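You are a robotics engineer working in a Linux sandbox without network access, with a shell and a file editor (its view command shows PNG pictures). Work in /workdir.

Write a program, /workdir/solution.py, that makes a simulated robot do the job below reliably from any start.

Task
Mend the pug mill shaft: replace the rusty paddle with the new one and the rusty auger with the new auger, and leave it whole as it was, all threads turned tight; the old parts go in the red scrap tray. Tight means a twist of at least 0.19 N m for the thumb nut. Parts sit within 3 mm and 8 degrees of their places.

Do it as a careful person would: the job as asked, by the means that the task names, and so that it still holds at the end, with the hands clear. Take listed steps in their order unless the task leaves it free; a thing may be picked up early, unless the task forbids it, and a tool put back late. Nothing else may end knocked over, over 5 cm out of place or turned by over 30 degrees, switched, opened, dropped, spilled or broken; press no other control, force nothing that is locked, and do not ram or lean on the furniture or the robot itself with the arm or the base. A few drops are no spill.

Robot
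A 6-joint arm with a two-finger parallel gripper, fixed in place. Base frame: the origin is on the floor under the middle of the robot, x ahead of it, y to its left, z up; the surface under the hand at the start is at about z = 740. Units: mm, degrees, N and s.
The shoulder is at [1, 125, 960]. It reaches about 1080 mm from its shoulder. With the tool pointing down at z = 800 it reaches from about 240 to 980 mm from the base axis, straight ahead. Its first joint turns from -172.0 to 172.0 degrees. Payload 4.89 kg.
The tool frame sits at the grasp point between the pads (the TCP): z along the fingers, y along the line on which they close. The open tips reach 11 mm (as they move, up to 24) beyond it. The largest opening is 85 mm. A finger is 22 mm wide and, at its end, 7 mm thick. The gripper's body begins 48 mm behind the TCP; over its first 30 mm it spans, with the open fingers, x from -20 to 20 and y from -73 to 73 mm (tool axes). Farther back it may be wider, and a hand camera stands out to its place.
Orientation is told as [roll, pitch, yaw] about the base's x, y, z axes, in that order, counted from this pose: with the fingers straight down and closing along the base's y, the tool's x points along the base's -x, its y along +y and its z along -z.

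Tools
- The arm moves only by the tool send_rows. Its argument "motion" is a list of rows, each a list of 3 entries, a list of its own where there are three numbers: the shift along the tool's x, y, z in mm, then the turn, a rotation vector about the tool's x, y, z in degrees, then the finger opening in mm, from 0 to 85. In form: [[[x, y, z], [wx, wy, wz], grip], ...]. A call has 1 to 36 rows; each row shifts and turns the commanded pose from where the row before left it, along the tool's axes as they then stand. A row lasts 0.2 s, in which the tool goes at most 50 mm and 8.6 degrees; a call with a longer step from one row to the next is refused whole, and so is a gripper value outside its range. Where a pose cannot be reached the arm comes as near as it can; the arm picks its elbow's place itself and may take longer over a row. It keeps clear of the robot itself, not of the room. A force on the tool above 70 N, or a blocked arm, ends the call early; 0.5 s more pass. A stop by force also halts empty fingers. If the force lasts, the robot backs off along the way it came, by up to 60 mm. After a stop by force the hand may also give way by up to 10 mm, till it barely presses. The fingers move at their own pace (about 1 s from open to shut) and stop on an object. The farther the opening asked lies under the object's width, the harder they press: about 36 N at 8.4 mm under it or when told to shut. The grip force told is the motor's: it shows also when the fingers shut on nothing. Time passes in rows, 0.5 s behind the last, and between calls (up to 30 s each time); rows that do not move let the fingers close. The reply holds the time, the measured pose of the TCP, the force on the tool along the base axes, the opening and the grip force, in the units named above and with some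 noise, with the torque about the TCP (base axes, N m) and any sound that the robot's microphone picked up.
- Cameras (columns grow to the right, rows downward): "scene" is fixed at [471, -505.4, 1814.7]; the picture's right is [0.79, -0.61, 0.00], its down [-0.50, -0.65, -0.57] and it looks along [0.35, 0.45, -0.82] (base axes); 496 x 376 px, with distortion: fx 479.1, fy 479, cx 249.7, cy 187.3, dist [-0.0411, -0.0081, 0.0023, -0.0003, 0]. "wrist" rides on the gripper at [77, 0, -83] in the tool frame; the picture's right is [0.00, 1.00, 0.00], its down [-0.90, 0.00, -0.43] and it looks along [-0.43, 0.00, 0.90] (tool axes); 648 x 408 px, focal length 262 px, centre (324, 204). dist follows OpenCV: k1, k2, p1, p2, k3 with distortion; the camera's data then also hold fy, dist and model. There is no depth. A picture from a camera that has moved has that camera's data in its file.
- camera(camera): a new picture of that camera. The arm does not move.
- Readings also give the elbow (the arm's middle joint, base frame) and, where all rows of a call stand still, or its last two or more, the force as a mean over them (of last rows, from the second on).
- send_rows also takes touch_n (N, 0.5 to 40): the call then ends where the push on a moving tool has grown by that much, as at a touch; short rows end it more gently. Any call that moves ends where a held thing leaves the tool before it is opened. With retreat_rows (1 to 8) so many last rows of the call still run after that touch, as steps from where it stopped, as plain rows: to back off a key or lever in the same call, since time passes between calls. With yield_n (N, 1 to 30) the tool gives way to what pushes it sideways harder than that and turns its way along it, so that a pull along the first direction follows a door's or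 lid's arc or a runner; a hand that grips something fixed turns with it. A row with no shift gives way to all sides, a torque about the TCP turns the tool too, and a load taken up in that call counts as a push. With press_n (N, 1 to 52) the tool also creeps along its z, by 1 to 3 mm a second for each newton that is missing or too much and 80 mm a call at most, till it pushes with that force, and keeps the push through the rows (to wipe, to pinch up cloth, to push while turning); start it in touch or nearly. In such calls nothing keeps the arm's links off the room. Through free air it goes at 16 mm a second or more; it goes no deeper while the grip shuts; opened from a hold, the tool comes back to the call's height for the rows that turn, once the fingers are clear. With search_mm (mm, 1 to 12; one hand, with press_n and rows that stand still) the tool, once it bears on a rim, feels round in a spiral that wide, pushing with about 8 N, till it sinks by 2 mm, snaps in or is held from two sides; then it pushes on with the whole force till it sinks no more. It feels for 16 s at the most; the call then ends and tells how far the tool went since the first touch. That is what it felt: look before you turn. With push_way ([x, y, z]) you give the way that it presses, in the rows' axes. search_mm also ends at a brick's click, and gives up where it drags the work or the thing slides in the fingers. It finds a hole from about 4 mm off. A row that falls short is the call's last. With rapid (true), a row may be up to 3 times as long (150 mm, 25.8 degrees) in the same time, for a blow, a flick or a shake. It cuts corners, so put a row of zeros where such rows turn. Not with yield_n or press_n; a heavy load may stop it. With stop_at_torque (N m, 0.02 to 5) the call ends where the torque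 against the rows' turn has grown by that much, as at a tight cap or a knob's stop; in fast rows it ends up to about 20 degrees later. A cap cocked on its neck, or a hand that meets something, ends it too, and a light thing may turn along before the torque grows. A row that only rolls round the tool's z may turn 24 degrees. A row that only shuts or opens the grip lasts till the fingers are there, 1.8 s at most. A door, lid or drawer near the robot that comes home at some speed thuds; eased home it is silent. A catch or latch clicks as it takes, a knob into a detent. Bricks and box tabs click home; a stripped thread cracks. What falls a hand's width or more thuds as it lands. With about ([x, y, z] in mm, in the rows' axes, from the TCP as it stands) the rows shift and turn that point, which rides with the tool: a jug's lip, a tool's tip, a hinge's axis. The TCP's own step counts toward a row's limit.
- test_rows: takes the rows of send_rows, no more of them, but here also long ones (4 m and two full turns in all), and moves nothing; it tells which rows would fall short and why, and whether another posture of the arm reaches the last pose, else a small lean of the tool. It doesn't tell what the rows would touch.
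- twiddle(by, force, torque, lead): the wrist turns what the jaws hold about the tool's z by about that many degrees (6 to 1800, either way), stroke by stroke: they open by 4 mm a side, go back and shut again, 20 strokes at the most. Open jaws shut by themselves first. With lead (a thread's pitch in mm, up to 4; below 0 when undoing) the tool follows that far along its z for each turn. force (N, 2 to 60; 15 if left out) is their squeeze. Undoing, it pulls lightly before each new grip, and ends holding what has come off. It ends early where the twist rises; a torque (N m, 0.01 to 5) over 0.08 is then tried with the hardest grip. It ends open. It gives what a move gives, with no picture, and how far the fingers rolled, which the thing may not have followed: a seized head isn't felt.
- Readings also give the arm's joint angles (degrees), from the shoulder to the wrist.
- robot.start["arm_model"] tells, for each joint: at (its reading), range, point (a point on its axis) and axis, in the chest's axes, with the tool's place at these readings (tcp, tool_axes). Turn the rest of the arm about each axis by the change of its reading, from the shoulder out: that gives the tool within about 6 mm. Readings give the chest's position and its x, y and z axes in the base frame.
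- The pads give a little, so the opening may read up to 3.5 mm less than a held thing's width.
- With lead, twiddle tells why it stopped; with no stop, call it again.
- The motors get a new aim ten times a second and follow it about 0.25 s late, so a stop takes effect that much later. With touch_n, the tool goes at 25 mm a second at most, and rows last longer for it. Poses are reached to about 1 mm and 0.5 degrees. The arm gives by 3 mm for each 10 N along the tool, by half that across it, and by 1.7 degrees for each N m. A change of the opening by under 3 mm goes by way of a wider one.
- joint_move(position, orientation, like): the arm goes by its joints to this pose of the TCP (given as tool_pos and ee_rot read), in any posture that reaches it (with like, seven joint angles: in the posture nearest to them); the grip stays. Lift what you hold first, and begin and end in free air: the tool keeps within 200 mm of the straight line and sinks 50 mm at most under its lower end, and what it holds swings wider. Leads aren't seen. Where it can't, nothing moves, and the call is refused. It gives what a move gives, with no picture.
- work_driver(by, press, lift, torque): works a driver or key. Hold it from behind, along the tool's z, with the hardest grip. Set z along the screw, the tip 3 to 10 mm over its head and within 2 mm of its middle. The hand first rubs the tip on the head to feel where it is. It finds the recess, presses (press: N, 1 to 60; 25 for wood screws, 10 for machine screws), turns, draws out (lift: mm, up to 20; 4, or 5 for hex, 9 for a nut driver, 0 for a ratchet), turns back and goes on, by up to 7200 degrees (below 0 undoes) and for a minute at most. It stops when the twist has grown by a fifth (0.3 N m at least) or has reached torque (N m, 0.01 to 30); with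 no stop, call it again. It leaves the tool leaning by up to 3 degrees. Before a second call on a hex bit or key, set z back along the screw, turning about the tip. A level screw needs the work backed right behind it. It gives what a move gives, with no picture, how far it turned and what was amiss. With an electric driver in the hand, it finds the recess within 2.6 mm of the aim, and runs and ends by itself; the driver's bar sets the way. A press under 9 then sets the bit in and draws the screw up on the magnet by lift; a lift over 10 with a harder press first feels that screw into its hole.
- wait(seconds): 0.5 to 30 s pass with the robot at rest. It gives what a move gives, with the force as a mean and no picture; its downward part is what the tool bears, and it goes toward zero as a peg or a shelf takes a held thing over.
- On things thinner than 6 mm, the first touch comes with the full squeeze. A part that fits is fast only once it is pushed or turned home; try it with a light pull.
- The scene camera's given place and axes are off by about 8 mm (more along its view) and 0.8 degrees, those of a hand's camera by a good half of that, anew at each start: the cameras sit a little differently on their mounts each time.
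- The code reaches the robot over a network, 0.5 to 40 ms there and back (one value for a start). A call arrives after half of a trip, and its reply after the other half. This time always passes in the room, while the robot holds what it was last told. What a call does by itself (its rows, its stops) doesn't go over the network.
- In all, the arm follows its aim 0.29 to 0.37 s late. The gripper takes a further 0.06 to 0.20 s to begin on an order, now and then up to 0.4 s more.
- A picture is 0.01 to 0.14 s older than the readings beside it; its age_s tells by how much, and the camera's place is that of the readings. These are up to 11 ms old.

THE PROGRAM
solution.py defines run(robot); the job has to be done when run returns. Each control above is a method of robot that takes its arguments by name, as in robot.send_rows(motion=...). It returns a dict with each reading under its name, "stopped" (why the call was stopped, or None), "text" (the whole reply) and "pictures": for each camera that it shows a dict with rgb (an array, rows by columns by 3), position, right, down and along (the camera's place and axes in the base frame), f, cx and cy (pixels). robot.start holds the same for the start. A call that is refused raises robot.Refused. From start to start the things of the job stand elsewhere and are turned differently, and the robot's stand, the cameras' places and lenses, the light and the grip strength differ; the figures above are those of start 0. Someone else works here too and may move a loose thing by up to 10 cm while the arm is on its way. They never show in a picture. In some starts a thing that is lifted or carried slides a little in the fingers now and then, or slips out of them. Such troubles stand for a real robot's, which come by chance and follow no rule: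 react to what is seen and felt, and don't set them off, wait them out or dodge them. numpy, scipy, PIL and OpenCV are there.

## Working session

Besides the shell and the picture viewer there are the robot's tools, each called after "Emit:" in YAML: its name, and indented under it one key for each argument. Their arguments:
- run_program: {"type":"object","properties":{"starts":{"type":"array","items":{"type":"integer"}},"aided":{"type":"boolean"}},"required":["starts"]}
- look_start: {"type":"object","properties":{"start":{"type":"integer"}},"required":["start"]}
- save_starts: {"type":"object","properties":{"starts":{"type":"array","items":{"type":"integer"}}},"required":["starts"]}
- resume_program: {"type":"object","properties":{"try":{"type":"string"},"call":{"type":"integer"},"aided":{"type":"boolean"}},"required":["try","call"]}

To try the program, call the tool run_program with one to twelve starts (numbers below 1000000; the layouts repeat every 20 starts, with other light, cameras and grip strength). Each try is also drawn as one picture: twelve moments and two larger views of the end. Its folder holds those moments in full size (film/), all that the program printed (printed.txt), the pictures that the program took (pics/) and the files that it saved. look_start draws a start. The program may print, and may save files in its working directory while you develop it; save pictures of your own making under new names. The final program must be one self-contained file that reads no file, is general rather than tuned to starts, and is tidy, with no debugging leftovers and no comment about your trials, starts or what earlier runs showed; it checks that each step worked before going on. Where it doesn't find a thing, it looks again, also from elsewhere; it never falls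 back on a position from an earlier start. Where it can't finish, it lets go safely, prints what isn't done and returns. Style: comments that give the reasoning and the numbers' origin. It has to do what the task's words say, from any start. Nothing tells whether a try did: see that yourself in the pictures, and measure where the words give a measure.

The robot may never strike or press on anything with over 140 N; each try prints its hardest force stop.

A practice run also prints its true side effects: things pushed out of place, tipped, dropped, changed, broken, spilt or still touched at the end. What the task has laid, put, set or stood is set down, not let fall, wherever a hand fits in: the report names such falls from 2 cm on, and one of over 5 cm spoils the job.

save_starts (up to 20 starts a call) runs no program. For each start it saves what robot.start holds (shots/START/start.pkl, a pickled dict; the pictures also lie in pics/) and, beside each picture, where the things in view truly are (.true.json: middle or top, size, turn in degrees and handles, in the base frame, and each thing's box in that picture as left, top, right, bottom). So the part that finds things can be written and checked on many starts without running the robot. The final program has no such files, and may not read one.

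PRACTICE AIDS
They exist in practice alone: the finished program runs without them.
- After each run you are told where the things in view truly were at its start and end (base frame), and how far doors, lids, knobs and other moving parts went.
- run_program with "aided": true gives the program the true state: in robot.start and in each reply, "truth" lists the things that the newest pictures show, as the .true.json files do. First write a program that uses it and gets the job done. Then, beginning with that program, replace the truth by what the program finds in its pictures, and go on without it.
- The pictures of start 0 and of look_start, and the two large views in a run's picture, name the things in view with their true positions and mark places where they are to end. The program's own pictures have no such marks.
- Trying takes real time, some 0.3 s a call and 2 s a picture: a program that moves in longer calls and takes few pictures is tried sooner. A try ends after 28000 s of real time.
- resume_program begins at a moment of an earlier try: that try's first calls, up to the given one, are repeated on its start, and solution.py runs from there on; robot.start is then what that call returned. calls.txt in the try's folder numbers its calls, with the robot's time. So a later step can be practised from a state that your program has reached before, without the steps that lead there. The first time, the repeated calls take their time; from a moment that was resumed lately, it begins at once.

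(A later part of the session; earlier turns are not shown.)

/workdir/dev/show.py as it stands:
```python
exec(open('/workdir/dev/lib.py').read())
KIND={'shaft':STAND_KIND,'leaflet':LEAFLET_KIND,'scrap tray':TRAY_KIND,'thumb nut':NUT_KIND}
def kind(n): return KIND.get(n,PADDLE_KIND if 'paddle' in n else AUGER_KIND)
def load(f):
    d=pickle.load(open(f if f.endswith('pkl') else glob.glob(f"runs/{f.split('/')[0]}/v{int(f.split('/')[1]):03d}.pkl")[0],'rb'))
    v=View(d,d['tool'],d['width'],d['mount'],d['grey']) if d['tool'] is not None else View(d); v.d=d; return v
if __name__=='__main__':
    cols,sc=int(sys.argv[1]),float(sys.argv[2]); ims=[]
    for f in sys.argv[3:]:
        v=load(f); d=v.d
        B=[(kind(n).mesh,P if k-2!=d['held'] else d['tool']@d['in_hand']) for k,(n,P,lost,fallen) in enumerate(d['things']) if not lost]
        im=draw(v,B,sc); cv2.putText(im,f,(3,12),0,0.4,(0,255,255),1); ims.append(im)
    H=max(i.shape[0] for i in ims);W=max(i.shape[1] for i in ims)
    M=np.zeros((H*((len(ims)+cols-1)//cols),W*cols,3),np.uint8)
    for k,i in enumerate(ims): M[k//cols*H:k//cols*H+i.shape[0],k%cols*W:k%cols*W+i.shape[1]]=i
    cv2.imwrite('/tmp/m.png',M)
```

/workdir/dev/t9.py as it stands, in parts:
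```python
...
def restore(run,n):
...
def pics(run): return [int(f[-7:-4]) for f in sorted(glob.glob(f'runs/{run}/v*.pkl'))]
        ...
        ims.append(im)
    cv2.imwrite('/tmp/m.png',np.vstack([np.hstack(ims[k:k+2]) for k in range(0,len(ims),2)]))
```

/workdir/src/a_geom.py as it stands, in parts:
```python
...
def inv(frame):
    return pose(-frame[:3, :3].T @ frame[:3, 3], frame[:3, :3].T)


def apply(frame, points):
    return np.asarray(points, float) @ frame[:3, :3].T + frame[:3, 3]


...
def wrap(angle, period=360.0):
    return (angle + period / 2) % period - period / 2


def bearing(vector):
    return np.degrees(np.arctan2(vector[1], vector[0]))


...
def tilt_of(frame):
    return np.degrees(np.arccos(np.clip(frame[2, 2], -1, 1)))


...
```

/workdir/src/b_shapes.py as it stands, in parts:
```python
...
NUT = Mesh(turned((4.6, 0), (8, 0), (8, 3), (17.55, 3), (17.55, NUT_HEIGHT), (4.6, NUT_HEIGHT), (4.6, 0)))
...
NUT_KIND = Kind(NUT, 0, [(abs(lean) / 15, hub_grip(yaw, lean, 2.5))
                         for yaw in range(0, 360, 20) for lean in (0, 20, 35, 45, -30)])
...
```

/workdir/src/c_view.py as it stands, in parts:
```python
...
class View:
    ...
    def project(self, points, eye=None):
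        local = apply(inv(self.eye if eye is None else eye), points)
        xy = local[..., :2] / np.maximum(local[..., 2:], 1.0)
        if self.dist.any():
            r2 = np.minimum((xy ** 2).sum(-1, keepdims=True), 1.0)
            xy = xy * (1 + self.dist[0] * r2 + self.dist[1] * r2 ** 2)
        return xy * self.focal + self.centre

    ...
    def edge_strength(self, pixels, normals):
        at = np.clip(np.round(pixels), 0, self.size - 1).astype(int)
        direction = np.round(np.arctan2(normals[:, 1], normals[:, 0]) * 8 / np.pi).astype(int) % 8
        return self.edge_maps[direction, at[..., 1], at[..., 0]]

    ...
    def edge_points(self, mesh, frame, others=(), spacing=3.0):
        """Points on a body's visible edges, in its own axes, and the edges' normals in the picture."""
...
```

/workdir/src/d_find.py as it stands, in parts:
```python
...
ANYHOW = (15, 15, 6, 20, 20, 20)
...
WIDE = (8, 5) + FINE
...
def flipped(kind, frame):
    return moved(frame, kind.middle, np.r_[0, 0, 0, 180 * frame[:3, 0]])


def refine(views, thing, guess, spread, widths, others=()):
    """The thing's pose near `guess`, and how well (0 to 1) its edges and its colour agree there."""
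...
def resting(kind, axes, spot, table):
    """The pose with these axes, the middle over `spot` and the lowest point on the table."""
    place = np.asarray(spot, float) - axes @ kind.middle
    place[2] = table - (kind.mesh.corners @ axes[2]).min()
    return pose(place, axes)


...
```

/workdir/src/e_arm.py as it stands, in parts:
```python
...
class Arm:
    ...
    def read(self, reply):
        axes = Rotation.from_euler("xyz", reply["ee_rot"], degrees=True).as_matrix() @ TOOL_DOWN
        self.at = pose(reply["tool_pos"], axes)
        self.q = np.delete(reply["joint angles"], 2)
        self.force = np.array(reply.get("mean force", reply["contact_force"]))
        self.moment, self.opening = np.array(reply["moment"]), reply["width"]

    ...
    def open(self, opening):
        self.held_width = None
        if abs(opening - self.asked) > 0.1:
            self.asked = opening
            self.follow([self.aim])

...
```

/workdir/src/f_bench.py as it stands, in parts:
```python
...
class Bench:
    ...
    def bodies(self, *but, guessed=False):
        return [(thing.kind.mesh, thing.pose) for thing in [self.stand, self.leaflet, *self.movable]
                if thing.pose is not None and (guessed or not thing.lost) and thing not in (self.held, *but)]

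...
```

Emit:
run_program:
  starts: [25,26,27,28,29,30,31,32,33,34,35,36]
  aided: true

```text
start 25: the program ran to its end; ended at 433 s after 179 calls; force stops 0; side effects: none; picture: runs/014_start25/film.png
truly, at the start (base frame, mm): paddle middle [601.0, -530.0, 794.0], turned -135.0 degrees; paddle middle [601.0, -530.0, 822.0], turned -45.0 degrees; paddle middle [394.0, -430.0, 754.0], turned -27.0 degrees; paddle middle [601.0, -530.0, 878.0], turned -45.0 degrees; auger middle [503.0, -711.0, 767.0], turned 128.0 degrees; thumb nut middle [601.0, -530.0, 955.0], turned -135.0 degrees; rusty paddle middle [601.0, -530.0, 850.0], turned -135.0 degrees; rusty auger middle [601.0, -530.0, 919.0], turned -135.0 degrees; red scrap tray top [820.0, -311.0, 744.0], turned -135.0 degrees
truly, at the end (base frame, mm): paddle middle [601.0, -530.0, 794.0], turned -135.0 degrees; paddle middle [601.0, -530.0, 822.0], turned -45.0 degrees; paddle middle [394.0, -429.0, 754.0], turned -28.0 degrees; paddle middle [294.0, -586.0, 754.0], turned -63.0 degrees; auger middle [503.0, -711.0, 767.0], turned 128.0 degrees; thumb nut middle [534.0, -320.0, 748.0], turned -142.0 degrees; rusty paddle middle [779.0, -338.0, 758.0], turned 120.0 degrees; rusty auger middle [865.0, -313.0, 771.0], turned -15.0 degrees; red scrap tray top [820.0, -311.0, 744.0], turned -135.0 degrees
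### DEV DROP thumb nut at [520.0, -315.3, 824.4] call 59
Setback: the thumb nut slipped out of the fingers.
### DEV DROP rusty auger at [763.9, -413.7, 1047.7] call 84
Setback: the rusty auger slipped out of the fingers.
### DEV DROP new paddle at [389.6, -442.4, 873.0] call 165
Setback: the new paddle slipped out of the fingers.
Setback: there is no way to grip the new paddle.
Setback: there is no way to grip the new paddle.
Setback: there is no way to grip the new paddle.
Setback: there is no way to grip the new paddle.
Setback: there is no way to grip the new paddle.
Giving up: there is no way to grip the new paddle.
Not done: the new paddle isn't at its place on the shaft; the good paddle isn't at its place on the shaft; the new auger isn't at its place on the shaft; the thumb nut isn't at its place on the shaft; the thumb nut hasn't been tightened; the last check isn't passed.
end t 433.2 calls 179 pics 27 cpu 91

start 26: the program ran to its end; ended at 660 s after 301 calls; force stops 0; side effects: none; picture: runs/014_start26/film.png
truly, at the start (base frame, mm): paddle middle [700.0, 450.0, 794.0], turned -90.0 degrees; paddle middle [700.0, 450.0, 822.0], turned 0.0 degrees; paddle middle [773.0, 270.0, 754.0], turned -130.0 degrees; paddle middle [700.0, 450.0, 878.0], turned 0.0 degrees; auger middle [931.0, 478.0, 767.0], turned -176.0 degrees; thumb nut middle [700.0, 450.0, 955.0], turned -90.0 degrees; rusty paddle middle [700.0, 450.0, 850.0], turned -90.0 degrees; rusty auger middle [700.0, 450.0, 919.0], turned -90.0 degrees; red scrap tray top [700.0, 760.0, 744.0], turned -90.0 degrees
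truly, at the end (base frame, mm): paddle middle [700.0, 450.0, 794.0], turned -90.0 degrees; paddle middle [700.0, 450.0, 822.0], turned 0.0 degrees; paddle middle [700.0, 450.0, 850.0], turned -90.0 degrees; paddle middle [701.0, 450.0, 878.0], turned 0.0 degrees; auger middle [959.0, 390.0, 770.0], turned -150.0 degrees; thumb nut middle [549.0, 275.0, 748.0], turned -112.0 degrees; rusty paddle middle [686.0, 805.0, 758.0], turned -166.0 degrees; rusty auger middle [732.0, 724.0, 771.0], turned -180.0 degrees; red scrap tray top [700.0, 760.0, 744.0], turned -90.0 degrees; leaflet middle [1012.0, 138.0, 873.0], turned -79.0 degrees
### DEV DROP good paddle at [390.7, 409.3, 862.8] call 94
Setback: the good paddle slipped out of the fingers.
### DEV DROP rusty paddle at [699.2, 440.6, 993.4] call 113
Setback: the rusty paddle slipped out of the fingers.
Setback: the good paddle slipped out of the fingers.
Setback: the new auger slipped out of the fingers.
### DEV DROP new auger at [867.8, 469.5, 1041.0] call 287
Setback: the new auger slipped out of the fingers.
Setback: there is no way to grip the new auger.
Setback: there is no way to grip the new auger.
Setback: there is no way to grip the new auger.
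Setback: there is no way to grip the new auger.
Setback: there is no way to grip the new auger.
Giving up: there is no way to grip the new auger.
Not done: the new auger isn't at its place on the shaft; the thumb nut isn't at its place on the shaft; the thumb nut hasn't been tightened; the last check isn't passed.
end t 659.7 calls 301 pics 44 cpu 125

start 27: the program ran to its end; ended at 272 s after 141 calls; force stops 0; side effects: pug nut on the floor; picture: runs/014_start27/film.png
truly, at the start (base frame, mm): paddle middle [700.0, -50.0, 794.0], turned -90.0 degrees; paddle middle [700.0, -50.0, 822.0], turned 0.0 degrees; paddle middle [944.0, 12.0, 754.0], turned 88.0 degrees; paddle middle [700.0, -50.0, 878.0], turned 0.0 degrees; auger middle [797.0, -338.0, 767.0], turned -134.0 degrees; thumb nut middle [700.0, -50.0, 955.0], turned -90.0 degrees; rusty paddle middle [700.0, -50.0, 850.0], turned -90.0 degrees; rusty auger middle [700.0, -50.0, 919.0], turned -90.0 degrees; red scrap tray top [700.0, 260.0, 744.0], turned -90.0 degrees
truly, at the end (base frame, mm): paddle middle [700.0, -50.0, 794.0], turned -90.0 degrees; paddle middle [700.0, -50.0, 822.0], turned 0.0 degrees; paddle middle [944.0, 12.0, 754.0], turned 88.0 degrees; paddle middle [700.0, -50.0, 878.0], turned 0.0 degrees; auger middle [797.0, -338.0, 767.0], turned -134.0 degrees; rusty paddle middle [700.0, -50.0, 850.0], turned -90.0 degrees; rusty auger middle [700.0, -50.0, 919.0], turned -90.0 degrees; red scrap tray top [700.0, 260.0, 744.0], turned -90.0 degrees
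### DEV DROP thumb nut at [687.8, -84.0, 1018.6] call 56
Setback: the thumb nut slipped out of the fingers.
Setback: the thumb nut isn't to be seen.
Setback: the thumb nut isn't to be seen.
Setback: the thumb nut isn't to be seen.
Setback: the thumb nut isn't to be seen.
Setback: the thumb nut isn't to be seen.
Giving up: the thumb nut isn't to be seen.
Not done: the rusty paddle isn't in the scrap tray; the rusty auger isn't in the scrap tray; the new paddle isn't at its place on the shaft; the new auger isn't at its place on the shaft; the thumb nut isn't at its place on the shaft; the thumb nut hasn't been tightened; the last check isn't passed.
end t 272.0 calls 141 pics 38 cpu 18

start 28: the program ran to its end; ended at 456 s after 183 calls; force stops 0; side effects: none; picture: runs/014_start28/film.png
truly, at the start (base frame, mm): paddle middle [247.0, -813.0, 794.0], turned -135.0 degrees; paddle middle [247.0, -813.0, 822.0], turned -45.0 degrees; paddle middle [66.0, -860.0, 754.0], turned -106.0 degrees; paddle middle [247.0, -813.0, 878.0], turned -45.0 degrees; auger middle [404.0, -893.0, 767.0], turned -127.0 degrees; thumb nut middle [247.0, -813.0, 955.0], turned -135.0 degrees; rusty paddle middle [247.0, -813.0, 850.0], turned -135.0 degrees; rusty auger middle [247.0, -813.0, 919.0], turned -135.0 degrees; red scrap tray top [467.0, -594.0, 744.0], turned -135.0 degrees
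truly, at the end (base frame, mm): paddle middle [247.0, -813.0, 794.0], turned -135.0 degrees; paddle middle [247.0, -813.0, 822.0], turned -45.0 degrees; paddle middle [66.0, -860.0, 754.0], turned -106.0 degrees; paddle middle [247.0, -813.0, 878.0], turned -49.0 degrees; auger middle [404.0, -893.0, 767.0], turned -127.0 degrees; thumb nut middle [208.0, -588.0, 748.0], turned -153.0 degrees; rusty paddle middle [247.0, -813.0, 850.0], turned -135.0 degrees; rusty auger middle [516.0, -594.0, 771.0], turned -45.0 degrees; red scrap tray top [467.0, -594.0, 744.0], turned -135.0 degrees; scrap tray middle [467.0, -594.0, 755.0], turned -135.0 degrees
### DEV DROP rusty auger at [506.8, -596.4, 1050.5] call 78
Setback: the rusty auger slipped out of the fingers.
### DEV DROP good paddle at [246.5, -767.2, 1011.8] call 102
Setback: the good paddle slipped out of the fingers.
Setback: the fingers touched something on the way to the rusty paddle.
Setback: the fingers touched something on the way to the rusty paddle.
Setback: the fingers touched something on the way to the rusty paddle.
Setback: the fingers touched something on the way to the rusty paddle.
Setback: the fingers touched something on the way to the rusty paddle.
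Giving up: the fingers touched something on the way to the rusty paddle.
Not done: the rusty paddle isn't in the scrap tray; the new paddle isn't at its place on the shaft; the good paddle isn't at its place on the shaft; the new auger isn't at its place on the shaft; the thumb nut isn't at its place on the shaft; the thumb nut hasn't been tightened; the last check isn't passed.
end t 456.5 calls 183 pics 29 cpu 146

start 29: the program ran to its end; ended at 720 s after 318 calls; force stops 0; side effects: pug worn auger was dropped, not set down; pug auger was dropped, not set down; pug paddle2 was dropped, not set down; picture: runs/014_start29/film.png
truly, at the start (base frame, mm): paddle middle [601.0, -530.0, 794.0], turned -135.0 degrees; paddle middle [601.0, -530.0, 822.0], turned -45.0 degrees; paddle middle [276.0, -679.0, 754.0], turned -76.0 degrees; paddle middle [601.0, -530.0, 878.0], turned -45.0 degrees; auger middle [472.0, -770.0, 767.0], turned -89.0 degrees; thumb nut middle [601.0, -530.0, 955.0], turned -135.0 degrees; rusty paddle middle [601.0, -530.0, 850.0], turned -135.0 degrees; rusty auger middle [601.0, -530.0, 919.0], turned -135.0 degrees; red scrap tray top [820.0, -311.0, 744.0], turned -135.0 degrees
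truly, at the end (base frame, mm): paddle middle [601.0, -530.0, 794.0], turned -135.0 degrees; paddle middle [601.0, -530.0, 822.0], turned -45.0 degrees; paddle middle [602.0, -530.0, 850.0], turned 46.0 degrees; paddle middle [601.0, -531.0, 878.0], turned -45.0 degrees; auger middle [591.0, -848.0, 767.0], turned 61.0 degrees; thumb nut middle [479.0, -385.0, 748.0], turned -156.0 degrees; rusty paddle middle [791.0, -292.0, 758.0], turned 45.0 degrees
### DEV DROP rusty auger at [791.9, -385.0, 1047.5] call 74
Setback: the rusty auger slipped out of the fingers.
### DEV DROP rusty auger at [865.5, -313.1, 914.8] call 98
Setback: the rusty auger slipped out of the fingers.
Setback: the good paddle slipped out of the fingers.
### DEV DROP good paddle at [595.6, -523.9, 1005.7] call 133
Setback: the good paddle slipped out of the fingers.
### DEV DROP new paddle at [296.6, -673.7, 1042.7] call 202
Setback: the new paddle slipped out of the fingers.
### DEV DROP new auger at [599.1, -533.6, 1036.8] call 298
Setback: the new auger slipped out of the fingers.
Setback: there is no way to grip the new auger.
Setback: there is no way to grip the new auger.
Setback: there is no way to grip the new auger.
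Setback: there is no way to grip the new auger.
Setback: there is no way to grip the new auger.
Giving up: there is no way to grip the new auger.
Not done: the new auger isn't at its place on the shaft; the thumb nut isn't at its place on the shaft; the thumb nut hasn't been tightened; the last check isn't passed.
end t 719.8 calls 318 pics 44 cpu 141

start 30: the program ran to its end; ended at 936 s after 446 calls; force stops 0; side effects: pug paddle2 was dropped, not set down; pug paddle3 was dropped, not set down; picture: runs/014_start30/film.png
truly, at the start (base frame, mm): paddle middle [601.0, -460.0, 794.0], turned -135.0 degrees; paddle middle [601.0, -460.0, 822.0], turned -45.0 degrees; paddle middle [352.0, -512.0, 754.0], turned 89.0 degrees; paddle middle [601.0, -460.0, 878.0], turned -45.0 degrees; auger middle [562.0, -674.0, 767.0], turned -57.0 degrees; thumb nut middle [601.0, -460.0, 955.0], turned -135.0 degrees; rusty paddle middle [601.0, -460.0, 850.0], turned -135.0 degrees; rusty auger middle [601.0, -460.0, 919.0], turned -135.0 degrees; red scrap tray top [820.0, -240.0, 744.0], turned -135.0 degrees
truly, at the end (base frame, mm): paddle middle [601.0, -460.0, 794.0], turned -135.0 degrees; paddle middle [601.0, -460.0, 822.0], turned -45.0 degrees; paddle middle [601.0, -460.0, 850.0], turned 45.0 degrees; paddle middle [601.0, -460.0, 878.0], turned 135.0 degrees; auger middle [601.0, -460.0, 919.0], turned 45.0 degrees; thumb nut middle [601.0, -460.0, 955.0], turned -158.0 degrees; rusty paddle middle [854.0, -207.0, 758.0], turned 150.0 degrees; rusty auger middle [819.0, -286.0, 771.0], turned 165.0 degrees; red scrap tray top [820.0, -240.0, 744.0], turned -135.0 degrees
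### DEV DROP good paddle at [411.6, -303.6, 881.5] call 98
Setback: the good paddle slipped out of the fingers.
Setback: the new paddle slipped out of the fingers.
### DEV DROP new paddle at [595.3, -467.1, 996.8] call 167
Setback: the new paddle slipped out of the fingers.
### DEV DROP good paddle at [351.5, -509.5, 845.0] call 219
Setback: the good paddle slipped out of the fingers.
### DEV DROP good paddle at [543.5, -487.0, 993.8] call 293
Setback: the good paddle slipped out of the fingers.
### DEV DROP good paddle at [594.8, -453.5, 983.8] call 320
Setback: the good paddle slipped out of the fingers.
The shaft is mended, and the old parts are in the scrap tray.
end t 935.8 calls 446 pics 66 cpu 167

start 31: the program ran to its end; ended at 587 s after 287 calls; force stops 0; side effects: pug auger was dropped, not set down; pug paddle2 was dropped, not set down; pug nut was dropped, not set down; picture: runs/014_start31/film.png
truly, at the start (base frame, mm): paddle middle [350.0, -700.0, 794.0], turned -180.0 degrees; paddle middle [350.0, -700.0, 822.0], turned -90.0 degrees; paddle middle [170.0, -525.0, 754.0], turned -162.0 degrees; paddle middle [350.0, -700.0, 878.0], turned -90.0 degrees; auger middle [35.0, -800.0, 767.0], turned 35.0 degrees; thumb nut middle [350.0, -700.0, 955.0], turned -180.0 degrees; rusty paddle middle [350.0, -700.0, 850.0], turned -180.0 degrees; rusty auger middle [350.0, -700.0, 919.0], turned -180.0 degrees; red scrap tray top [660.0, -700.0, 744.0], turned -180.0 degrees
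truly, at the end (base frame, mm): paddle middle [350.0, -700.0, 794.0], turned -180.0 degrees; paddle middle [350.0, -700.0, 822.0], turned -90.0 degrees; paddle middle [350.0, -700.0, 850.0], turned 0.0 degrees; paddle middle [351.0, -700.0, 878.0], turned -90.0 degrees; auger middle [254.0, -784.0, 770.0], turned 18.0 degrees; thumb nut middle [199.0, -655.0, 748.0], turned 112.0 degrees; rusty paddle middle [611.0, -688.0, 758.0], turned 74.0 degrees; rusty auger middle [691.0, -731.0, 771.0], turned 120.0 degrees; red scrap tray top [660.0, -700.0, 744.0], turned -180.0 degrees
### DEV DROP thumb nut at [352.0, -541.4, 1050.4] call 59
Setback: the thumb nut slipped out of the fingers.
### DEV DROP good paddle at [350.3, -692.9, 980.5] call 95
Setback: the good paddle slipped out of the fingers.
### DEV DROP new paddle at [186.5, -530.9, 1045.0] call 158
Setback: the new paddle slipped out of the fingers.
### DEV DROP new paddle at [233.9, -414.0, 956.6] call 179
Setback: the new paddle slipped out of the fingers.
### DEV DROP new auger at [278.7, -735.1, 1051.7] call 273
Setback: the new auger slipped out of the fingers.
Setback: there is no way to grip the new auger.
Setback: there is no way to grip the new auger.
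Setback: there is no way to grip the new auger.
Setback: there is no way to grip the new auger.
Setback: there is no way to grip the new auger.
Giving up: there is no way to grip the new auger.
Not done: the new auger isn't at its place on the shaft; the thumb nut isn't at its place on the shaft; the thumb nut hasn't been tightened; the last check isn't passed.
end t 586.9 calls 287 pics 40 cpu 100

start 32: the program ran to its end; ended at 745 s after 372 calls; force stops 0; side effects: none; picture: runs/014_start32/film.png
truly, at the start (base frame, mm): paddle middle [742.0, 247.0, 794.0], turned -45.0 degrees; paddle middle [742.0, 247.0, 822.0], turned 45.0 degrees; paddle middle [702.0, 56.0, 754.0], turned -24.0 degrees; paddle middle [742.0, 247.0, 878.0], turned 45.0 degrees; auger middle [928.0, 215.0, 767.0], turned -35.0 degrees; thumb nut middle [742.0, 247.0, 955.0], turned -45.0 degrees; rusty paddle middle [742.0, 247.0, 850.0], turned -45.0 degrees; rusty auger middle [742.0, 247.0, 919.0], turned -45.0 degrees; red scrap tray top [523.0, 467.0, 744.0], turned -45.0 degrees
truly, at the end (base frame, mm): paddle middle [742.0, 247.0, 794.0], turned -45.0 degrees; paddle middle [742.0, 247.0, 822.0], turned 45.0 degrees; paddle middle [743.0, 247.0, 850.0], turned -46.0 degrees; paddle middle [742.0, 248.0, 878.0], turned 45.0 degrees; auger middle [742.0, 248.0, 919.0], turned -45.0 degrees; thumb nut middle [742.0, 247.0, 955.0], turned -44.0 degrees; rusty paddle middle [557.0, 430.0, 758.0], turned -120.0 degrees; rusty auger middle [478.0, 464.0, 771.0], turned 44.0 degrees; red scrap tray top [523.0, 467.0, 744.0], turned -45.0 degrees
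Setback: the thumb nut slipped out of the fingers.
### DEV DROP good paddle at [676.6, -19.9, 847.1] call 172
Setback: the good paddle slipped out of the fingers.
Setback: the good paddle slipped out of the fingers.
### DEV DROP good paddle at [630.6, -88.5, 804.4] call 218
Setback: the good paddle slipped out of the fingers.
The shaft is mended, and the old parts are in the scrap tray.
end t 744.8 calls 372 pics 50 cpu 111

start 33: the program ran to its end; ended at 235 s after 102 calls; force stops 0; side effects: pug worn auger was dropped, not set down; picture: runs/014_start33/film.png
truly, at the start (base frame, mm): paddle middle [650.0, 400.0, 794.0], turned -90.0 degrees; paddle middle [650.0, 400.0, 822.0], turned 0.0 degrees; paddle middle [608.0, 183.0, 754.0], turned -22.0 degrees; paddle middle [650.0, 400.0, 878.0], turned 0.0 degrees; auger middle [777.0, 243.0, 767.0], turned -85.0 degrees; thumb nut middle [650.0, 400.0, 955.0], turned -90.0 degrees; rusty paddle middle [650.0, 400.0, 850.0], turned -90.0 degrees; rusty auger middle [650.0, 400.0, 919.0], turned -90.0 degrees; red scrap tray top [650.0, 710.0, 744.0], turned -90.0 degrees
truly, at the end (base frame, mm): paddle middle [650.0, 400.0, 794.0], turned -90.0 degrees; paddle middle [650.0, 400.0, 822.0], turned 0.0 degrees; paddle middle [608.0, 183.0, 754.0], turned -22.0 degrees; paddle middle [650.0, 400.0, 878.0], turned 0.0 degrees; auger middle [777.0, 243.0, 767.0], turned -85.0 degrees; thumb nut middle [401.0, 478.0, 748.0], turned 146.0 degrees; rusty paddle middle [650.0, 400.0, 850.0], turned -90.0 degrees; rusty auger middle [706.0, 501.0, 770.0], turned -140.0 degrees; red scrap tray top [650.0, 710.0, 744.0], turned -90.0 degrees
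### DEV DROP thumb nut at [632.4, 402.7, 1017.2] call 57
Setback: the thumb nut slipped out of the fingers.
### DEV DROP rusty auger at [680.2, 588.6, 1051.1] call 88
Setback: the rusty auger slipped out of the fingers.
Setback: there is no way to grip the rusty auger.
Setback: there is no way to grip the rusty auger.
Setback: there is no way to grip the rusty auger.
Setback: there is no way to grip the rusty auger.
Setback: there is no way to grip the rusty auger.
Giving up: there is no way to grip the rusty auger.
Not done: the rusty paddle isn't in the scrap tray; the rusty auger isn't in the scrap tray; the new paddle isn't at its place on the shaft; the new auger isn't at its place on the shaft; the thumb nut isn't at its place on the shaft; the thumb nut hasn't been tightened; the last check isn't passed.
end t 234.6 calls 102 pics 17 cpu 52

start 34: the program ran to its end; ended at 302 s after 131 calls; force stops 0; side effects: pug worn paddle was dropped, not set down; picture: runs/014_start34/film.png
truly, at the start (base frame, mm): paddle middle [350.0, 800.0, 794.0], turned 0.0 degrees; paddle middle [350.0, 800.0, 822.0], turned 90.0 degrees; paddle middle [622.0, 797.0, 754.0], turned -140.0 degrees; paddle middle [350.0, 800.0, 878.0], turned 90.0 degrees; auger middle [347.0, 640.0, 767.0], turned -107.0 degrees; thumb nut middle [350.0, 800.0, 955.0], turned 0.0 degrees; rusty paddle middle [350.0, 800.0, 850.0], turned 0.0 degrees; rusty auger middle [350.0, 800.0, 919.0], turned 0.0 degrees; red scrap tray top [40.0, 800.0, 744.0], turned 0.0 degrees
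truly, at the end (base frame, mm): paddle middle [350.0, 800.0, 794.0], turned 1.0 degrees; paddle middle [350.0, 800.0, 822.0], turned 89.0 degrees; paddle middle [622.0, 797.0, 754.0], turned -140.0 degrees; paddle middle [471.0, 470.0, 754.0], turned 45.0 degrees; auger middle [347.0, 640.0, 767.0], turned -107.0 degrees; thumb nut middle [176.0, 593.0, 748.0], turned -4.0 degrees; rusty paddle middle [526.0, 943.0, 754.0], turned 25.0 degrees; rusty auger middle [10.0, 828.0, 771.0], turned 91.0 degrees; red scrap tray top [40.0, 800.0, 744.0], turned 0.0 degrees
### DEV DROP thumb nut at [178.1, 590.7, 884.7] call 59
Setback: the thumb nut slipped out of the fingers.
### DEV DROP rusty paddle at [294.9, 799.8, 1042.1] call 117
Setback: the rusty paddle slipped out of the fingers.
Setback: there is no way to grip the rusty paddle.
Setback: there is no way to grip the rusty paddle.
Setback: there is no way to grip the rusty paddle.
Setback: there is no way to grip the rusty paddle.
Setback: there is no way to grip the rusty paddle.
Giving up: there is no way to grip the rusty paddle.
Not done: the rusty paddle isn't in the scrap tray; the new paddle isn't at its place on the shaft; the good paddle isn't at its place on the shaft; the new auger isn't at its place on the shaft; the thumb nut isn't at its place on the shaft; the thumb nut hasn't been tightened; the last check isn't passed.
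end t 302.2 calls 131 pics 19 cpu 51

start 35: the program ran to its end; ended at 691 s after 362 calls; force stops 0; side effects: none; picture: runs/014_start35/film.png
truly, at the start (base frame, mm): paddle middle [813.0, 318.0, 794.0], turned -45.0 degrees; paddle middle [813.0, 318.0, 822.0], turned 45.0 degrees; paddle middle [872.0, 19.0, 754.0], turned -42.0 degrees; paddle middle [813.0, 318.0, 878.0], turned 45.0 degrees; auger middle [759.0, 123.0, 767.0], turned -175.0 degrees; thumb nut middle [813.0, 318.0, 955.0], turned -45.0 degrees; rusty paddle middle [813.0, 318.0, 850.0], turned -45.0 degrees; rusty auger middle [813.0, 318.0, 919.0], turned -45.0 degrees; red scrap tray top [594.0, 538.0, 744.0], turned -45.0 degrees
truly, at the end (base frame, mm): paddle middle [813.0, 318.0, 794.0], turned -45.0 degrees; paddle middle [813.0, 318.0, 822.0], turned 45.0 degrees; paddle middle [814.0, 318.0, 850.0], turned -45.0 degrees; paddle middle [813.0, 319.0, 878.0], turned 45.0 degrees; auger middle [813.0, 318.0, 919.0], turned 135.0 degrees; thumb nut middle [813.0, 318.0, 955.0], turned -27.0 degrees; rusty paddle middle [630.0, 505.0, 758.0], turned 29.0 degrees; rusty auger middle [593.0, 581.0, 771.0], turned 45.0 degrees; red scrap tray top [594.0, 538.0, 744.0], turned -45.0 degrees
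Setback: the new paddle has moved.
### DEV DROP good paddle at [808.8, 311.3, 963.1] call 211
Setback: the good paddle slipped out of the fingers.
### DEV DROP thumb nut at [722.6, 280.8, 996.2] call 269
Setback: the thumb nut slipped out of the fingers.
### DEV DROP thumb nut at [813.2, 318.3, 983.2] call 295
The shaft is mended, and the old parts are in the scrap tray.
end t 690.7 calls 362 pics 46 cpu 48

start 36: the program ran to its end; ended at 591 s after 288 calls; force stops 0; side effects: pug nut was dropped, not set down; pug worn paddle was dropped, not set down; pug paddle2 was dropped, not set down; pug worn auger was dropped, not set down; picture: runs/014_start36/film.png
truly, at the start (base frame, mm): paddle middle [495.0, 636.0, 794.0], turned -45.0 degrees; paddle middle [495.0, 636.0, 822.0], turned 45.0 degrees; paddle middle [355.0, 481.0, 754.0], turned 158.0 degrees; paddle middle [495.0, 636.0, 878.0], turned 45.0 degrees; auger middle [560.0, 330.0, 767.0], turned -23.0 degrees; thumb nut middle [495.0, 636.0, 955.0], turned -45.0 degrees; rusty paddle middle [495.0, 636.0, 850.0], turned -45.0 degrees; rusty auger middle [495.0, 636.0, 919.0], turned -45.0 degrees; red scrap tray top [276.0, 856.0, 744.0], turned -45.0 degrees
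truly, at the end (base frame, mm): paddle middle [495.0, 636.0, 794.0], turned -44.0 degrees; paddle middle [495.0, 636.0, 822.0], turned 46.0 degrees; paddle middle [495.0, 637.0, 850.0], turned -46.0 degrees; paddle middle [495.0, 636.0, 878.0], turned 45.0 degrees; auger middle [495.0, 636.0, 919.0], turned 135.0 degrees; thumb nut middle [106.0, 544.0, 748.0], turned -125.0 degrees; rusty paddle middle [242.0, 885.0, 758.0], turned -121.0 degrees; rusty auger middle [325.0, 855.0, 771.0], turned -75.0 degrees; red scrap tray top [276.0, 856.0, 744.0], turned -45.0 degrees
### DEV DROP thumb nut at [201.1, 592.7, 1051.4] call 57
Setback: the thumb nut slipped out of the fingers.
### DEV DROP rusty auger at [416.0, 739.9, 1051.2] call 80
Setback: the rusty auger slipped out of the fingers.
### DEV DROP rusty paddle at [495.0, 638.4, 1048.2] call 138
Setback: the rusty paddle slipped out of the fingers.
### DEV DROP new paddle at [408.9, 576.2, 951.6] call 179
Setback: the new paddle slipped out of the fingers.
### DEV DROP good paddle at [489.9, 630.9, 985.9] call 243
Setback: the good paddle slipped out of the fingers.
Setback: there is no way to grip the thumb nut.
Setback: there is no way to grip the thumb nut.
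Setback: there is no way to grip the thumb nut.
Setback: there is no way to grip the thumb nut.
Setback: there is no way to grip the thumb nut.
Giving up: there is no way to grip the thumb nut.
Not done: the thumb nut isn't at its place on the shaft; the thumb nut hasn't been tightened; the last check isn't passed.
end t 590.6 calls 288 pics 42 cpu 95
```

```bash
cd /workdir; for s in 25 26 28 29 31 33 34 36; do echo "== $s"; f=runs/014_start$s/log.txt; n=$(grep -n "SETBACK \(there\|the fingers\)" $f | head -1 | cut -d: -f1); head -$n $f | grep "locate cpu\|SETBACK\|seek_on_shaft cpu\|refresh" | tail -4 | cut -c1-180; done; echo; grep -h -A400 "DEV DROP\|left the fingers" runs/014*/log.txt | grep -v '^    #' | awk '/left the fingers/{w=1} w&&/locate cpu/{print; w=0}' | cut -c13-160
```

```text
== 25
  -> refresh MOVED 4 rusty auger: [ 860.4 -313.2  771.6] yaw -15.0 tilt 0.1  ERR [-4.6 -0.2  0.6] yaw 0.0 truetilt 0
  -> refresh MOVED 4 rusty paddle: [ 775.4 -338.3  758.7] yaw -60.2 tilt 0.1  ERR [-3.6 -0.3  0.7] yaw -0.2 truetilt 0
  -> locate cpu 23.8 new paddle: [ 294.2 -587.1  754.6] yaw 116.9 tilt 0.3  ERR [ 0.2 -1.1  0.6] yaw -0.1 truetilt 0
!!! [418s #176] SETBACK there is no way to grip the new paddle
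== 26
  -> locate cpu 17.8 new auger: [920.3 472.5 766.9] yaw 8.6 tilt 0.6  ERR [ 0.3  0.5 -0.1] yaw -0.4 truetilt 0
!!! [624s #288] SETBACK it left the fingers
  -> locate cpu 16.3 new auger: [958.5 390.9 770.7] yaw -150.3 tilt 122.4  ERR [-0.5  0.9  0.7] yaw -0.3 truetilt 124
!!! [647s #298] SETBACK there is no way to grip the new auger
== 28
!!! [238s #103] SETBACK it left the fingers
  -> locate cpu 74.7 good paddle: [  65.7 -860.3  754.7] yaw 74.0 tilt 0.3  ERR [-0.3 -0.3  0.7] yaw -0.0 truetilt 0
  -> locate cpu 0.3 rusty auger: [ 482.4 -632.2  771.1] yaw -57.2 tilt 0.3  ERR [-0.6 -0.2  0.1] yaw -0.2 truetilt 0
!!! [419s #162] SETBACK the fingers touched something on the way to the rusty paddle
== 29
!!! [651s #299] SETBACK it left the fingers
  -> seek_on_shaft cpu 5.1 False
  -> locate cpu 19.3 new auger: [ 590.8 -848.1  767.6] yaw 60.4 tilt 179.7  ERR [-0.2 -0.1  0.6] yaw -0.6 truetilt 180
!!! [692s #315] SETBACK there is no way to grip the new auger
== 31
!!! [554s #274] SETBACK it left the fingers
  -> refresh MOVED 4 scrap tray: [ 656.7 -699.4  744.9] yaw 0.1 tilt 0.1  ERR [-3.3  0.6  0.9] yaw 0.1 truetilt None
  -> locate cpu 15.3 new auger: [ 253.5 -783.2  770.8] yaw 17.8 tilt 124.4  ERR [-0.5  0.8  0.8] yaw -0.2 truetilt 124
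!!! [575s #284] SETBACK there is no way to grip the new auger
== 33
  -> locate cpu 5.7 thumb nut: [401.7 478.  748.3] yaw -104.0 tilt 179.3  ERR [ 0.7 -0.   0.3] yaw -0.0 truetilt 180
!!! [188s #89] SETBACK it left the fingers
  -> locate cpu 26.6 rusty auger: [705.9 500.8 770.5] yaw 40.2 tilt 125.3  ERR [-0.1 -0.2  0.5] yaw 0.2 truetilt 125
!!! [218s #99] SETBACK there is no way to grip the rusty auger
== 34
  -> locate cpu 3.7 thumb nut: [176.1 593.6 749.4] yaw -152.7 tilt 1.4  ERR [0.1 0.6 1.4] yaw -0.0 truetilt 0
!!! [260s #118] SETBACK it left the fingers
  -> locate cpu 18.5 rusty paddle: [525.2 942.9 754.8] yaw 24.6 tilt 0.5  ERR [-0.8 -0.1  0.8] yaw -0.4 truetilt 180
!!! [286s #128] SETBACK there is no way to grip the rusty paddle
== 36
  -> locate cpu 3.0 good paddle: [495.  637.1 879.5] yaw -135.0 tilt 0.0  ERR [-0.   1.1  1.5] yaw 0.0 truetilt 0
  -> locate cpu 0.1 new auger: [560.5 331.3 768.4] yaw 157.6 tilt 0.0  ERR [0.5 1.3 1.4] yaw 0.6 truetilt 0
  -> locate cpu 0.1 thumb nut: [105.6 545.5 746.1] yaw 0.8 tilt 0.7  ERR [-0.4  1.5 -1.9] yaw 0.0 truetilt 180
!!! [586s #285] SETBACK there is no way to grip the thumb nut

cpu 3.6 thumb nut: [ 534.2 -320.6  749.3] yaw 52.8 tilt 0.4  ERR [ 0.2 -0.6  1.3] yaw 0.0 truetilt 0
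cpu 24.2 rusty auger: [ 709.4 -468.2  767.3] yaw -158.0 tilt 0.1  ERR [ 0.4 -0.2  0.3] yaw 0.0 truetilt 0
cpu 23.8 new paddle: [ 294.2 -587.1  754.6] yaw 116.9 tilt 0.3  ERR [ 0.2 -1.1  0.6] yaw -0.1 truetilt 0
cpu 24.2 good paddle: [398.4 404.9 754.7] yaw 62.1 tilt 0.2  ERR [-0.6  0.9  0.7] yaw 0.1 truetilt 0
cpu 3.9 rusty paddle: [699.8 450.3 850.5] yaw 90.0 tilt 0.0  ERR [-0.2  0.3  0.5] yaw -0.0 truetilt 0
cpu 22.3 good paddle: [346.7 440.  758.5] yaw -109.4 tilt 89.7  ERR [-0.3  1.   0.5] yaw -0.4 truetilt 90
cpu 17.8 new auger: [920.3 472.5 766.9] yaw 8.6 tilt 0.6  ERR [ 0.3  0.5 -0.1] yaw -0.4 truetilt 0
cpu 16.3 new auger: [958.5 390.9 770.7] yaw -150.3 tilt 122.4  ERR [-0.5  0.9  0.7] yaw -0.3 truetilt 124
cpu 23.8 rusty auger: [ 482.7 -632.2  771. ] yaw -57.0 tilt 0.4  ERR [-0.3 -0.2 -0. ] yaw 0.0 truetilt 0
cpu 74.7 good paddle: [  65.7 -860.3  754.7] yaw 74.0 tilt 0.3  ERR [-0.3 -0.3  0.7] yaw -0.0 truetilt 0
cpu 19.7 rusty auger: [ 734.5 -452.2  766.8] yaw 19.0 tilt 0.2  ERR [ 0.5 -0.2 -0.2] yaw -0.0 truetilt 0
cpu 17.9 rusty auger: [ 864.9 -313.   770.7] yaw -14.7 tilt 0.1  ERR [-0.1  0.  -0.3] yaw 0.3 truetilt 0
cpu 2.9 good paddle: [ 600.7 -530.2  878.3] yaw 135.0 tilt 0.0  ERR [-0.3 -0.2  0.3] yaw -0.0 truetilt 0
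cpu 2.8 good paddle: [ 600.7 -530.2  878.3] yaw 135.0 tilt 0.0  ERR [-1.3 -0.2  0.3] yaw -0.0 truetilt 0
cpu 21.1 new paddle: [ 392.  -598.2  754.4] yaw 148.9 tilt 0.1  ERR [ 0.  -0.2  0.4] yaw -0.1 truetilt 180
cpu 19.3 new auger: [ 590.8 -848.1  767.6] yaw 60.4 tilt 179.7  ERR [-0.2 -0.1  0.6] yaw -0.6 truetilt 180
cpu 18.9 good paddle: [ 396.5 -334.5  757.6] yaw 132.8 tilt 90.0  ERR [-0.5  0.5 -0.4] yaw -0.2 truetilt 90
cpu 17.1 new paddle: [ 376.6 -515.9  754. ] yaw 72.8 tilt 0.5  ERR [-0.4  0.1 -0. ] yaw -0.2 truetilt 0
cpu 3.8 new paddle: [ 600.8 -459.6  850. ] yaw 45.1 tilt 0.0  ERR [-0.2  0.4 -0. ] yaw 0.1 truetilt 0
cpu 17.5 good paddle: [ 304.5 -524.8  757.4] yaw -177.6 tilt 89.7  ERR [-0.5  0.2 -0.6] yaw 0.4 truetilt 90
cpu 21.2 good paddle: [ 451.  -504.5  754.2] yaw 101.2 tilt 0.1  ERR [-1.   0.5  0.2] yaw 0.2 truetilt 0
cpu 3.0 good paddle: [ 600.8 -459.6  878. ] yaw 135.1 tilt 0.0  ERR [-0.2  0.4 -0. ] yaw 0.1 truetilt 0
cpu 3.7 thumb nut: [ 198.1 -655.1  745.5] yaw -156.7 tilt 0.6  ERR [-0.9 -0.1 -2.5] yaw -0.0 truetilt 180
cpu 3.0 good paddle: [ 349.7 -699.6  878.7] yaw -89.8 tilt 0.0  ERR [-1.3  0.4  0.7] yaw 0.2 truetilt 0
cpu 18.7 new paddle: [ 222.9 -411.2  754.7] yaw -135.0 tilt 0.5  ERR [-0.1 -0.2  0.7] yaw -0.0 truetilt 180
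cpu 27.5 new paddle: [ 278.9 -475.7  754.4] yaw -14.5 tilt 0.2  ERR [-1.1  0.3  0.4] yaw 0.5 truetilt 180
cpu 15.3 new auger: [ 253.5 -783.2  770.8] yaw 17.8 tilt 124.4  ERR [-0.5  0.8  0.8] yaw -0.2 truetilt 124
cpu 3.5 thumb nut: [519.4 209.5 749.3] yaw -100.2 tilt 1.5  ERR [0.4 0.5 1.3] yaw 0.0 truetilt 0
cpu 22.6 good paddle: [638.6 -87.  754.5] yaw 14.3 tilt 0.5  ERR [ 0.6 -0.   0.5] yaw 0.3 truetilt 0
cpu 23.5 good paddle: [638.3 -87.  754.7] yaw -165.4 tilt 0.4  ERR [ 0.3 -0.   0.7] yaw 0.6 truetilt 0
cpu 22.0 good paddle: [638.9 -86.2 754.4] yaw -165.2 tilt 0.4  ERR [-0.1 -0.2  0.4] yaw -0.2 truetilt 0
cpu 5.7 thumb nut: [401.7 478.  748.3] yaw -104.0 tilt 179.3  ERR [ 0.7 -0.   0.3] yaw -0.0 truetilt 180
cpu 26.6 rusty auger: [705.9 500.8 770.5] yaw 40.2 tilt 125.3  ERR [-0.1 -0.2  0.5] yaw 0.2 truetilt 125
cpu 3.7 thumb nut: [176.1 593.6 749.4] yaw -152.7 tilt 1.4  ERR [0.1 0.6 1.4] yaw -0.0 truetilt 0
cpu 18.5 rusty paddle: [525.2 942.9 754.8] yaw 24.6 tilt 0.5  ERR [-0.8 -0.1  0.8] yaw -0.4 truetilt 180
cpu 3.6 good paddle: [813.3 317.9 878.6] yaw -135.4 tilt 0.0  ERR [ 0.3 -1.1  0.6] yaw -0.4 truetilt 0
cpu 3.3 thumb nut: [753.1 183.5 749.7] yaw 0.1 tilt 1.5  ERR [0.1 0.5 1.7] yaw 0.0 truetilt 0
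cpu 3.7 thumb nut: [105.8 545.5 746.1] yaw 3.4 tilt 0.7  ERR [-0.2  1.5 -1.9] yaw -0.0 truetilt 180
cpu 19.1 rusty auger: [494.7 909.1 768.3] yaw -122.0 tilt 0.2  ERR [-0.3  1.1  1.3] yaw -0.0 truetilt 0
cpu 3.6 rusty paddle: [495.  637.1 851.5] yaw 135.0 tilt 0.0  ERR [-0.   0.1  1.5] yaw 0.0 truetilt 0
cpu 19.6 new paddle: [327.8 563.1 756. ] yaw -166.3 tilt 0.5  ERR [-0.2  1.1  2. ] yaw -0.3 truetilt 0
cpu 3.0 good paddle: [495.  637.1 879.5] yaw -135.0 tilt 0.0  ERR [-0.   1.1  1.5] yaw 0.0 truetilt 0
```

```bash
cd /workdir; cat > /tmp/d.py <<'E'
exec(open('/workdir/dev/t9.py').read().split("\nif __name")[0])
for run,nm in (('014_start26','new_auger'),('014_start31','new_auger'),('014_start33','old_auger')):
    j,v=restore(run,pics(run)[-1]); P=getattr(j,nm).pose; print(run,'up in part axes',P[2,:3],bearing(P[2,:2]),tilt_of(P),'axis bearing rel',wrap(bearing(P[:3,2])-bearing(P[:3,3])),pics(run)[-4:])
for run in ('014_start31','014_start33','014_start36','014_start34'): print(run,pics(run))
E
python /tmp/d.py; grep -n "locate cpu" runs/014_start31/log.txt | head -4 | cut -c1-100;  grep -B6 "locate cpu" runs/014_start31/log.txt | grep picture | head -5
```

```text
014_start26 up in part axes [ 0.62  0.57 -0.54] 42.698135707720425 122.42267540934046 axis bearing rel 128.637739021639 [292, 295, 298, 301]
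014_start31 up in part axes [ 0.6   0.57 -0.56] 43.486145944348706 124.39012941908426 axis bearing rel 31.47019701326718 [278, 281, 284, 287]
014_start33 up in part axes [ 0.45  0.68 -0.58] 56.2436179353163 125.25740871198325 axis bearing rel -65.38021219016122 [93, 96, 99, 102]
014_start31 [3, 6, 9, 12, 15, 18, 57, 64, 67, 70, 78, 81, 103, 106, 114, 117, 134, 137, 147, 150, 163, 166, 169, 172, 184, 187, 190, 193, 203, 222, 226, 229, 240, 259, 263, 266, 278, 281, 284, 287]
014_start33 [3, 6, 9, 12, 15, 18, 55, 63, 66, 69, 72, 75, 86, 93, 96, 99, 102]
014_start36 [3, 6, 9, 12, 15, 18, 55, 62, 65, 68, 78, 85, 88, 91, 94, 105, 119, 122, 136, 143, 146, 155, 158, 168, 171, 184, 187, 190, 193, 205, 222, 226, 229, 239, 251, 254, 257, 260, 269, 281, 285, 288]
014_start34 [4, 7, 10, 13, 16, 19, 57, 64, 67, 70, 80, 83, 98, 101, 115, 122, 125, 128, 131]
97:  -> locate cpu 3.7 thumb nut: [ 198.1 -655.1  745.5] yaw -156.7 tilt 0.6  ERR [-0.9 -0.1 -2.5] y
161:  -> locate cpu 3.0 good paddle: [ 349.7 -699.6  878.7] yaw -89.8 tilt 0.0  ERR [-1.3  0.4  0.7]
235:  -> locate cpu 0.4 new paddle: [ 169.5 -524.7  754.7] yaw 17.6 tilt 0.0  ERR [-0.5  0.3  0.7] y
272:  -> locate cpu 18.7 new paddle: [ 222.9 -411.2  754.7] yaw -135.0 tilt 0.5  ERR [-0.1 -0.2  0.7
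    #67 picture wrist
    #70 picture wrist
    #103 picture wrist
    #106 picture wrist
    #147 picture wrist
```

```bash
cd /workdir; cat > dev/crop.py <<'E'
exec(open('/workdir/dev/t9.py').read().split("\nif __name")[0])
name,mm=sys.argv[1],float(sys.argv[2]); ims=[]
for f in sys.argv[3:]:
    v=load(f); c=min((np.array(t['centre']) for t in v.d['truth'] if t['name']==name),key=lambda c:np.linalg.norm(v.project(c)-v.centre))
    u=v.project(c); r=mm*262/apply(inv(v.eye),c)[2]
    im=cv2.warpAffine(v.d['rgb'][...,::-1],np.array([[150/r,0,150-u[0]*150/r],[0,150/r,150-u[1]*150/r]]),(300,300),flags=cv2.INTER_CUBIC)
    cv2.putText(im,f,(3,12),0,0.4,(0,255,255),1); ims.append(im)
while len(ims)%5: ims.append(0*ims[0])
cv2.imwrite('/tmp/m.png',np.vstack([np.hstack(ims[k:k+5]) for k in range(0,len(ims),5)]))
E
python dev/crop.py "thumb nut" 28 014_start31/67 014_start31/70 014_start36/65 014_start36/68 014_start33/69 014_start34/67 014_start34/70 014_start33/66 014_start33/72 014_start36/285; cp /tmp/m.png /tmp/m1.png; python dev/crop.py paddle 26 014_start31/147 014_start31/150 014_start31/166 014_start31/172 014_start31/193; python -c "
import cv2,numpy as np; cv2.imwrite('/tmp/m.png',np.vstack([cv2.imread('/tmp/m1.png'),cv2.imread('/tmp/m.png')]))"
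```

```text
(no output)
```

View /tmp/m.png

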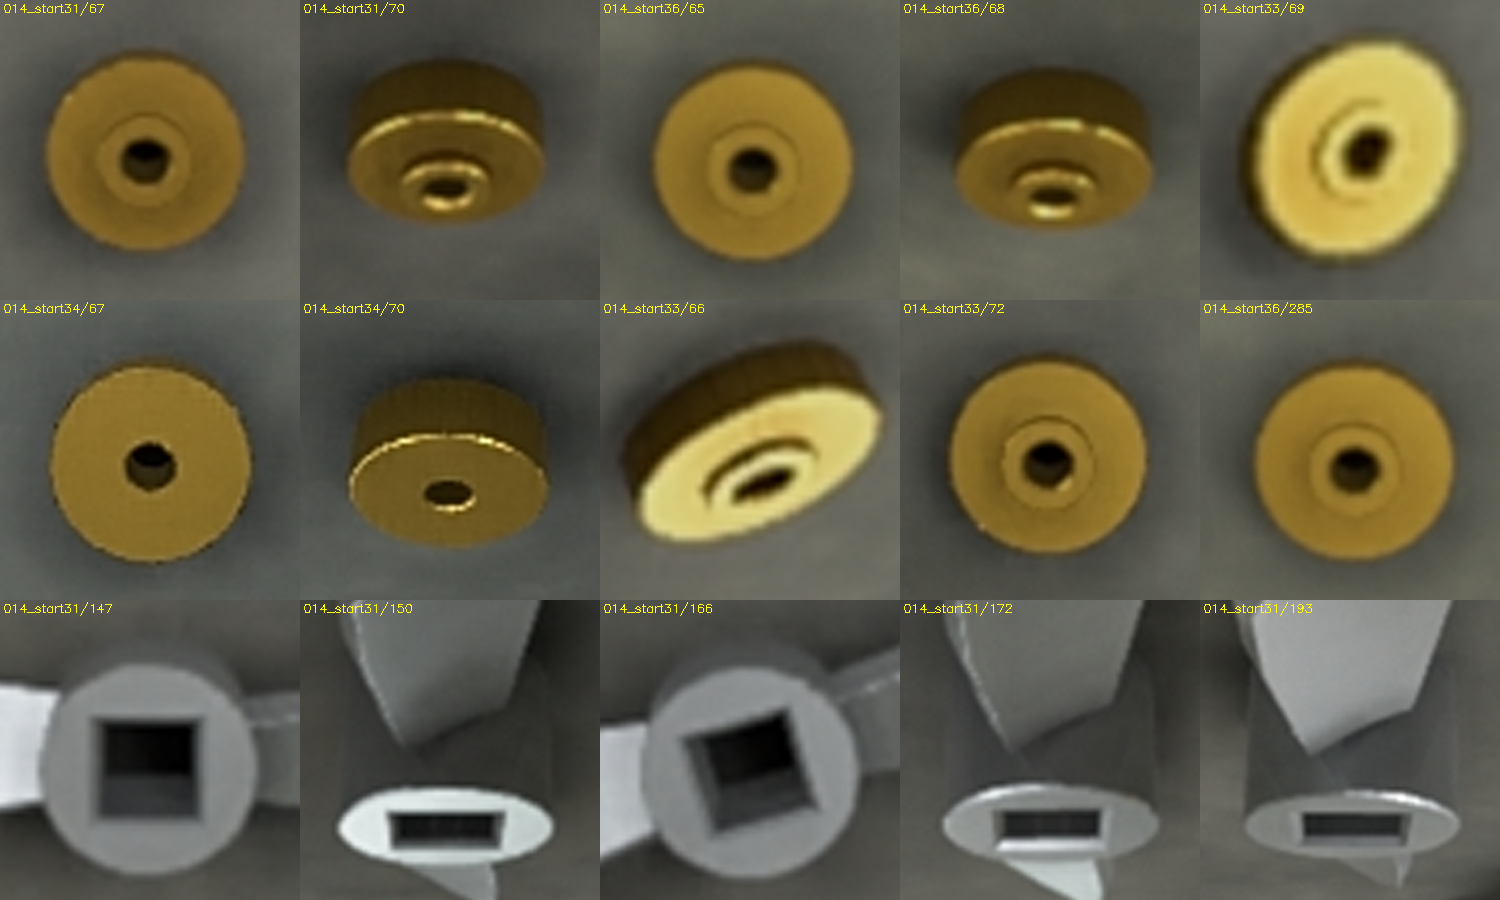

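```bash
cd /workdir; cat > dev/t14.py <<'E'
exec(open('/workdir/dev/t9.py').read().split("\nif __name")[0])
import re
def evidence(views,mesh,frame,others):
    tot=0
    for v in views:
        p,n=v.edge_points(mesh,frame,others,1.5); tot+=(v.edge_strength(v.project(apply(frame,p)),n)-0.3).sum()
    return tot
def collar(views,frame):
    o=[]
    for v in views:
        p,n=v.edge_points(NUT,frame,(),1.0); k=np.abs(np.hypot(*p[:,:2].T)-8)<0.3; o.append(round(float(v.edge_strength(v.project(apply(frame,p[k])),n[k]).mean()),2))
    return o
for f in sorted(glob.glob('runs/01[345]*/log.txt')):
    run=f.split('/')[1]; L=open(f).read().split('\n')
    for k,l in enumerate(L):
        m=re.match(r'\[\d+s #(\d+)\] inspect thumb nut',l)
        if not m: continue
        P=pics(run); i=P.index(int(m[1]))
        j,a=restore(run,P[i]); _,b=restore(run,P[i+1]); T=[t for t in a.d['truth'] if t['name']=='thumb nut']
        if not T or T[0]['centre'][2]>800: continue
        c=np.array(T[0]['centre']); o=j.bodies(j.nut); U=resting(NUT_KIND,np.eye(3),c,j.table)
        r=[refine([a,b],j.nut,g,ANYHOW,WIDE[1:],o) for g in (U,flipped(NUT_KIND,U))]
        print(run,P[i],T[0]['tilt'],[(round(s,2),round(apply(F,NUT.corners)[:,2].min()-j.table,1),round(evidence([a,b],NUT,F,o))) for F,s in r],collar([a,b],r[1][0]))
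E
python dev/t14.py | sed 's/np.float64//g'
```

```text
014_start25 70 0 [((0.8), (0.3), 196), ((0.58), (3.3), 184)] [0.1, 0.42]
014_start31 67 180 [((0.81), (-3.8), 191), ((0.8), (-1.3), 254)] [0.67, 0.89]
014_start32 63 0 [((0.74), (-0.7), 189), ((0.53), (2.2), 178)] [0.11, 0.42]
014_start33 72 180 [((0.83), (-3.4), 192), ((0.83), (-0.7), 258)] [0.77, 0.89]
014_start34 67 0 [((0.86), (0.1), 200), ((0.61), (2.9), 185)] [0.09, 0.36]
014_start35 277 0 [((0.86), (0.4), 209), ((0.61), (3.1), 188)] [0.12, 0.34]
014_start36 65 180 [((0.79), (-4.0), 196), ((0.78), (-1.3), 250)] [0.62, 0.8]
```

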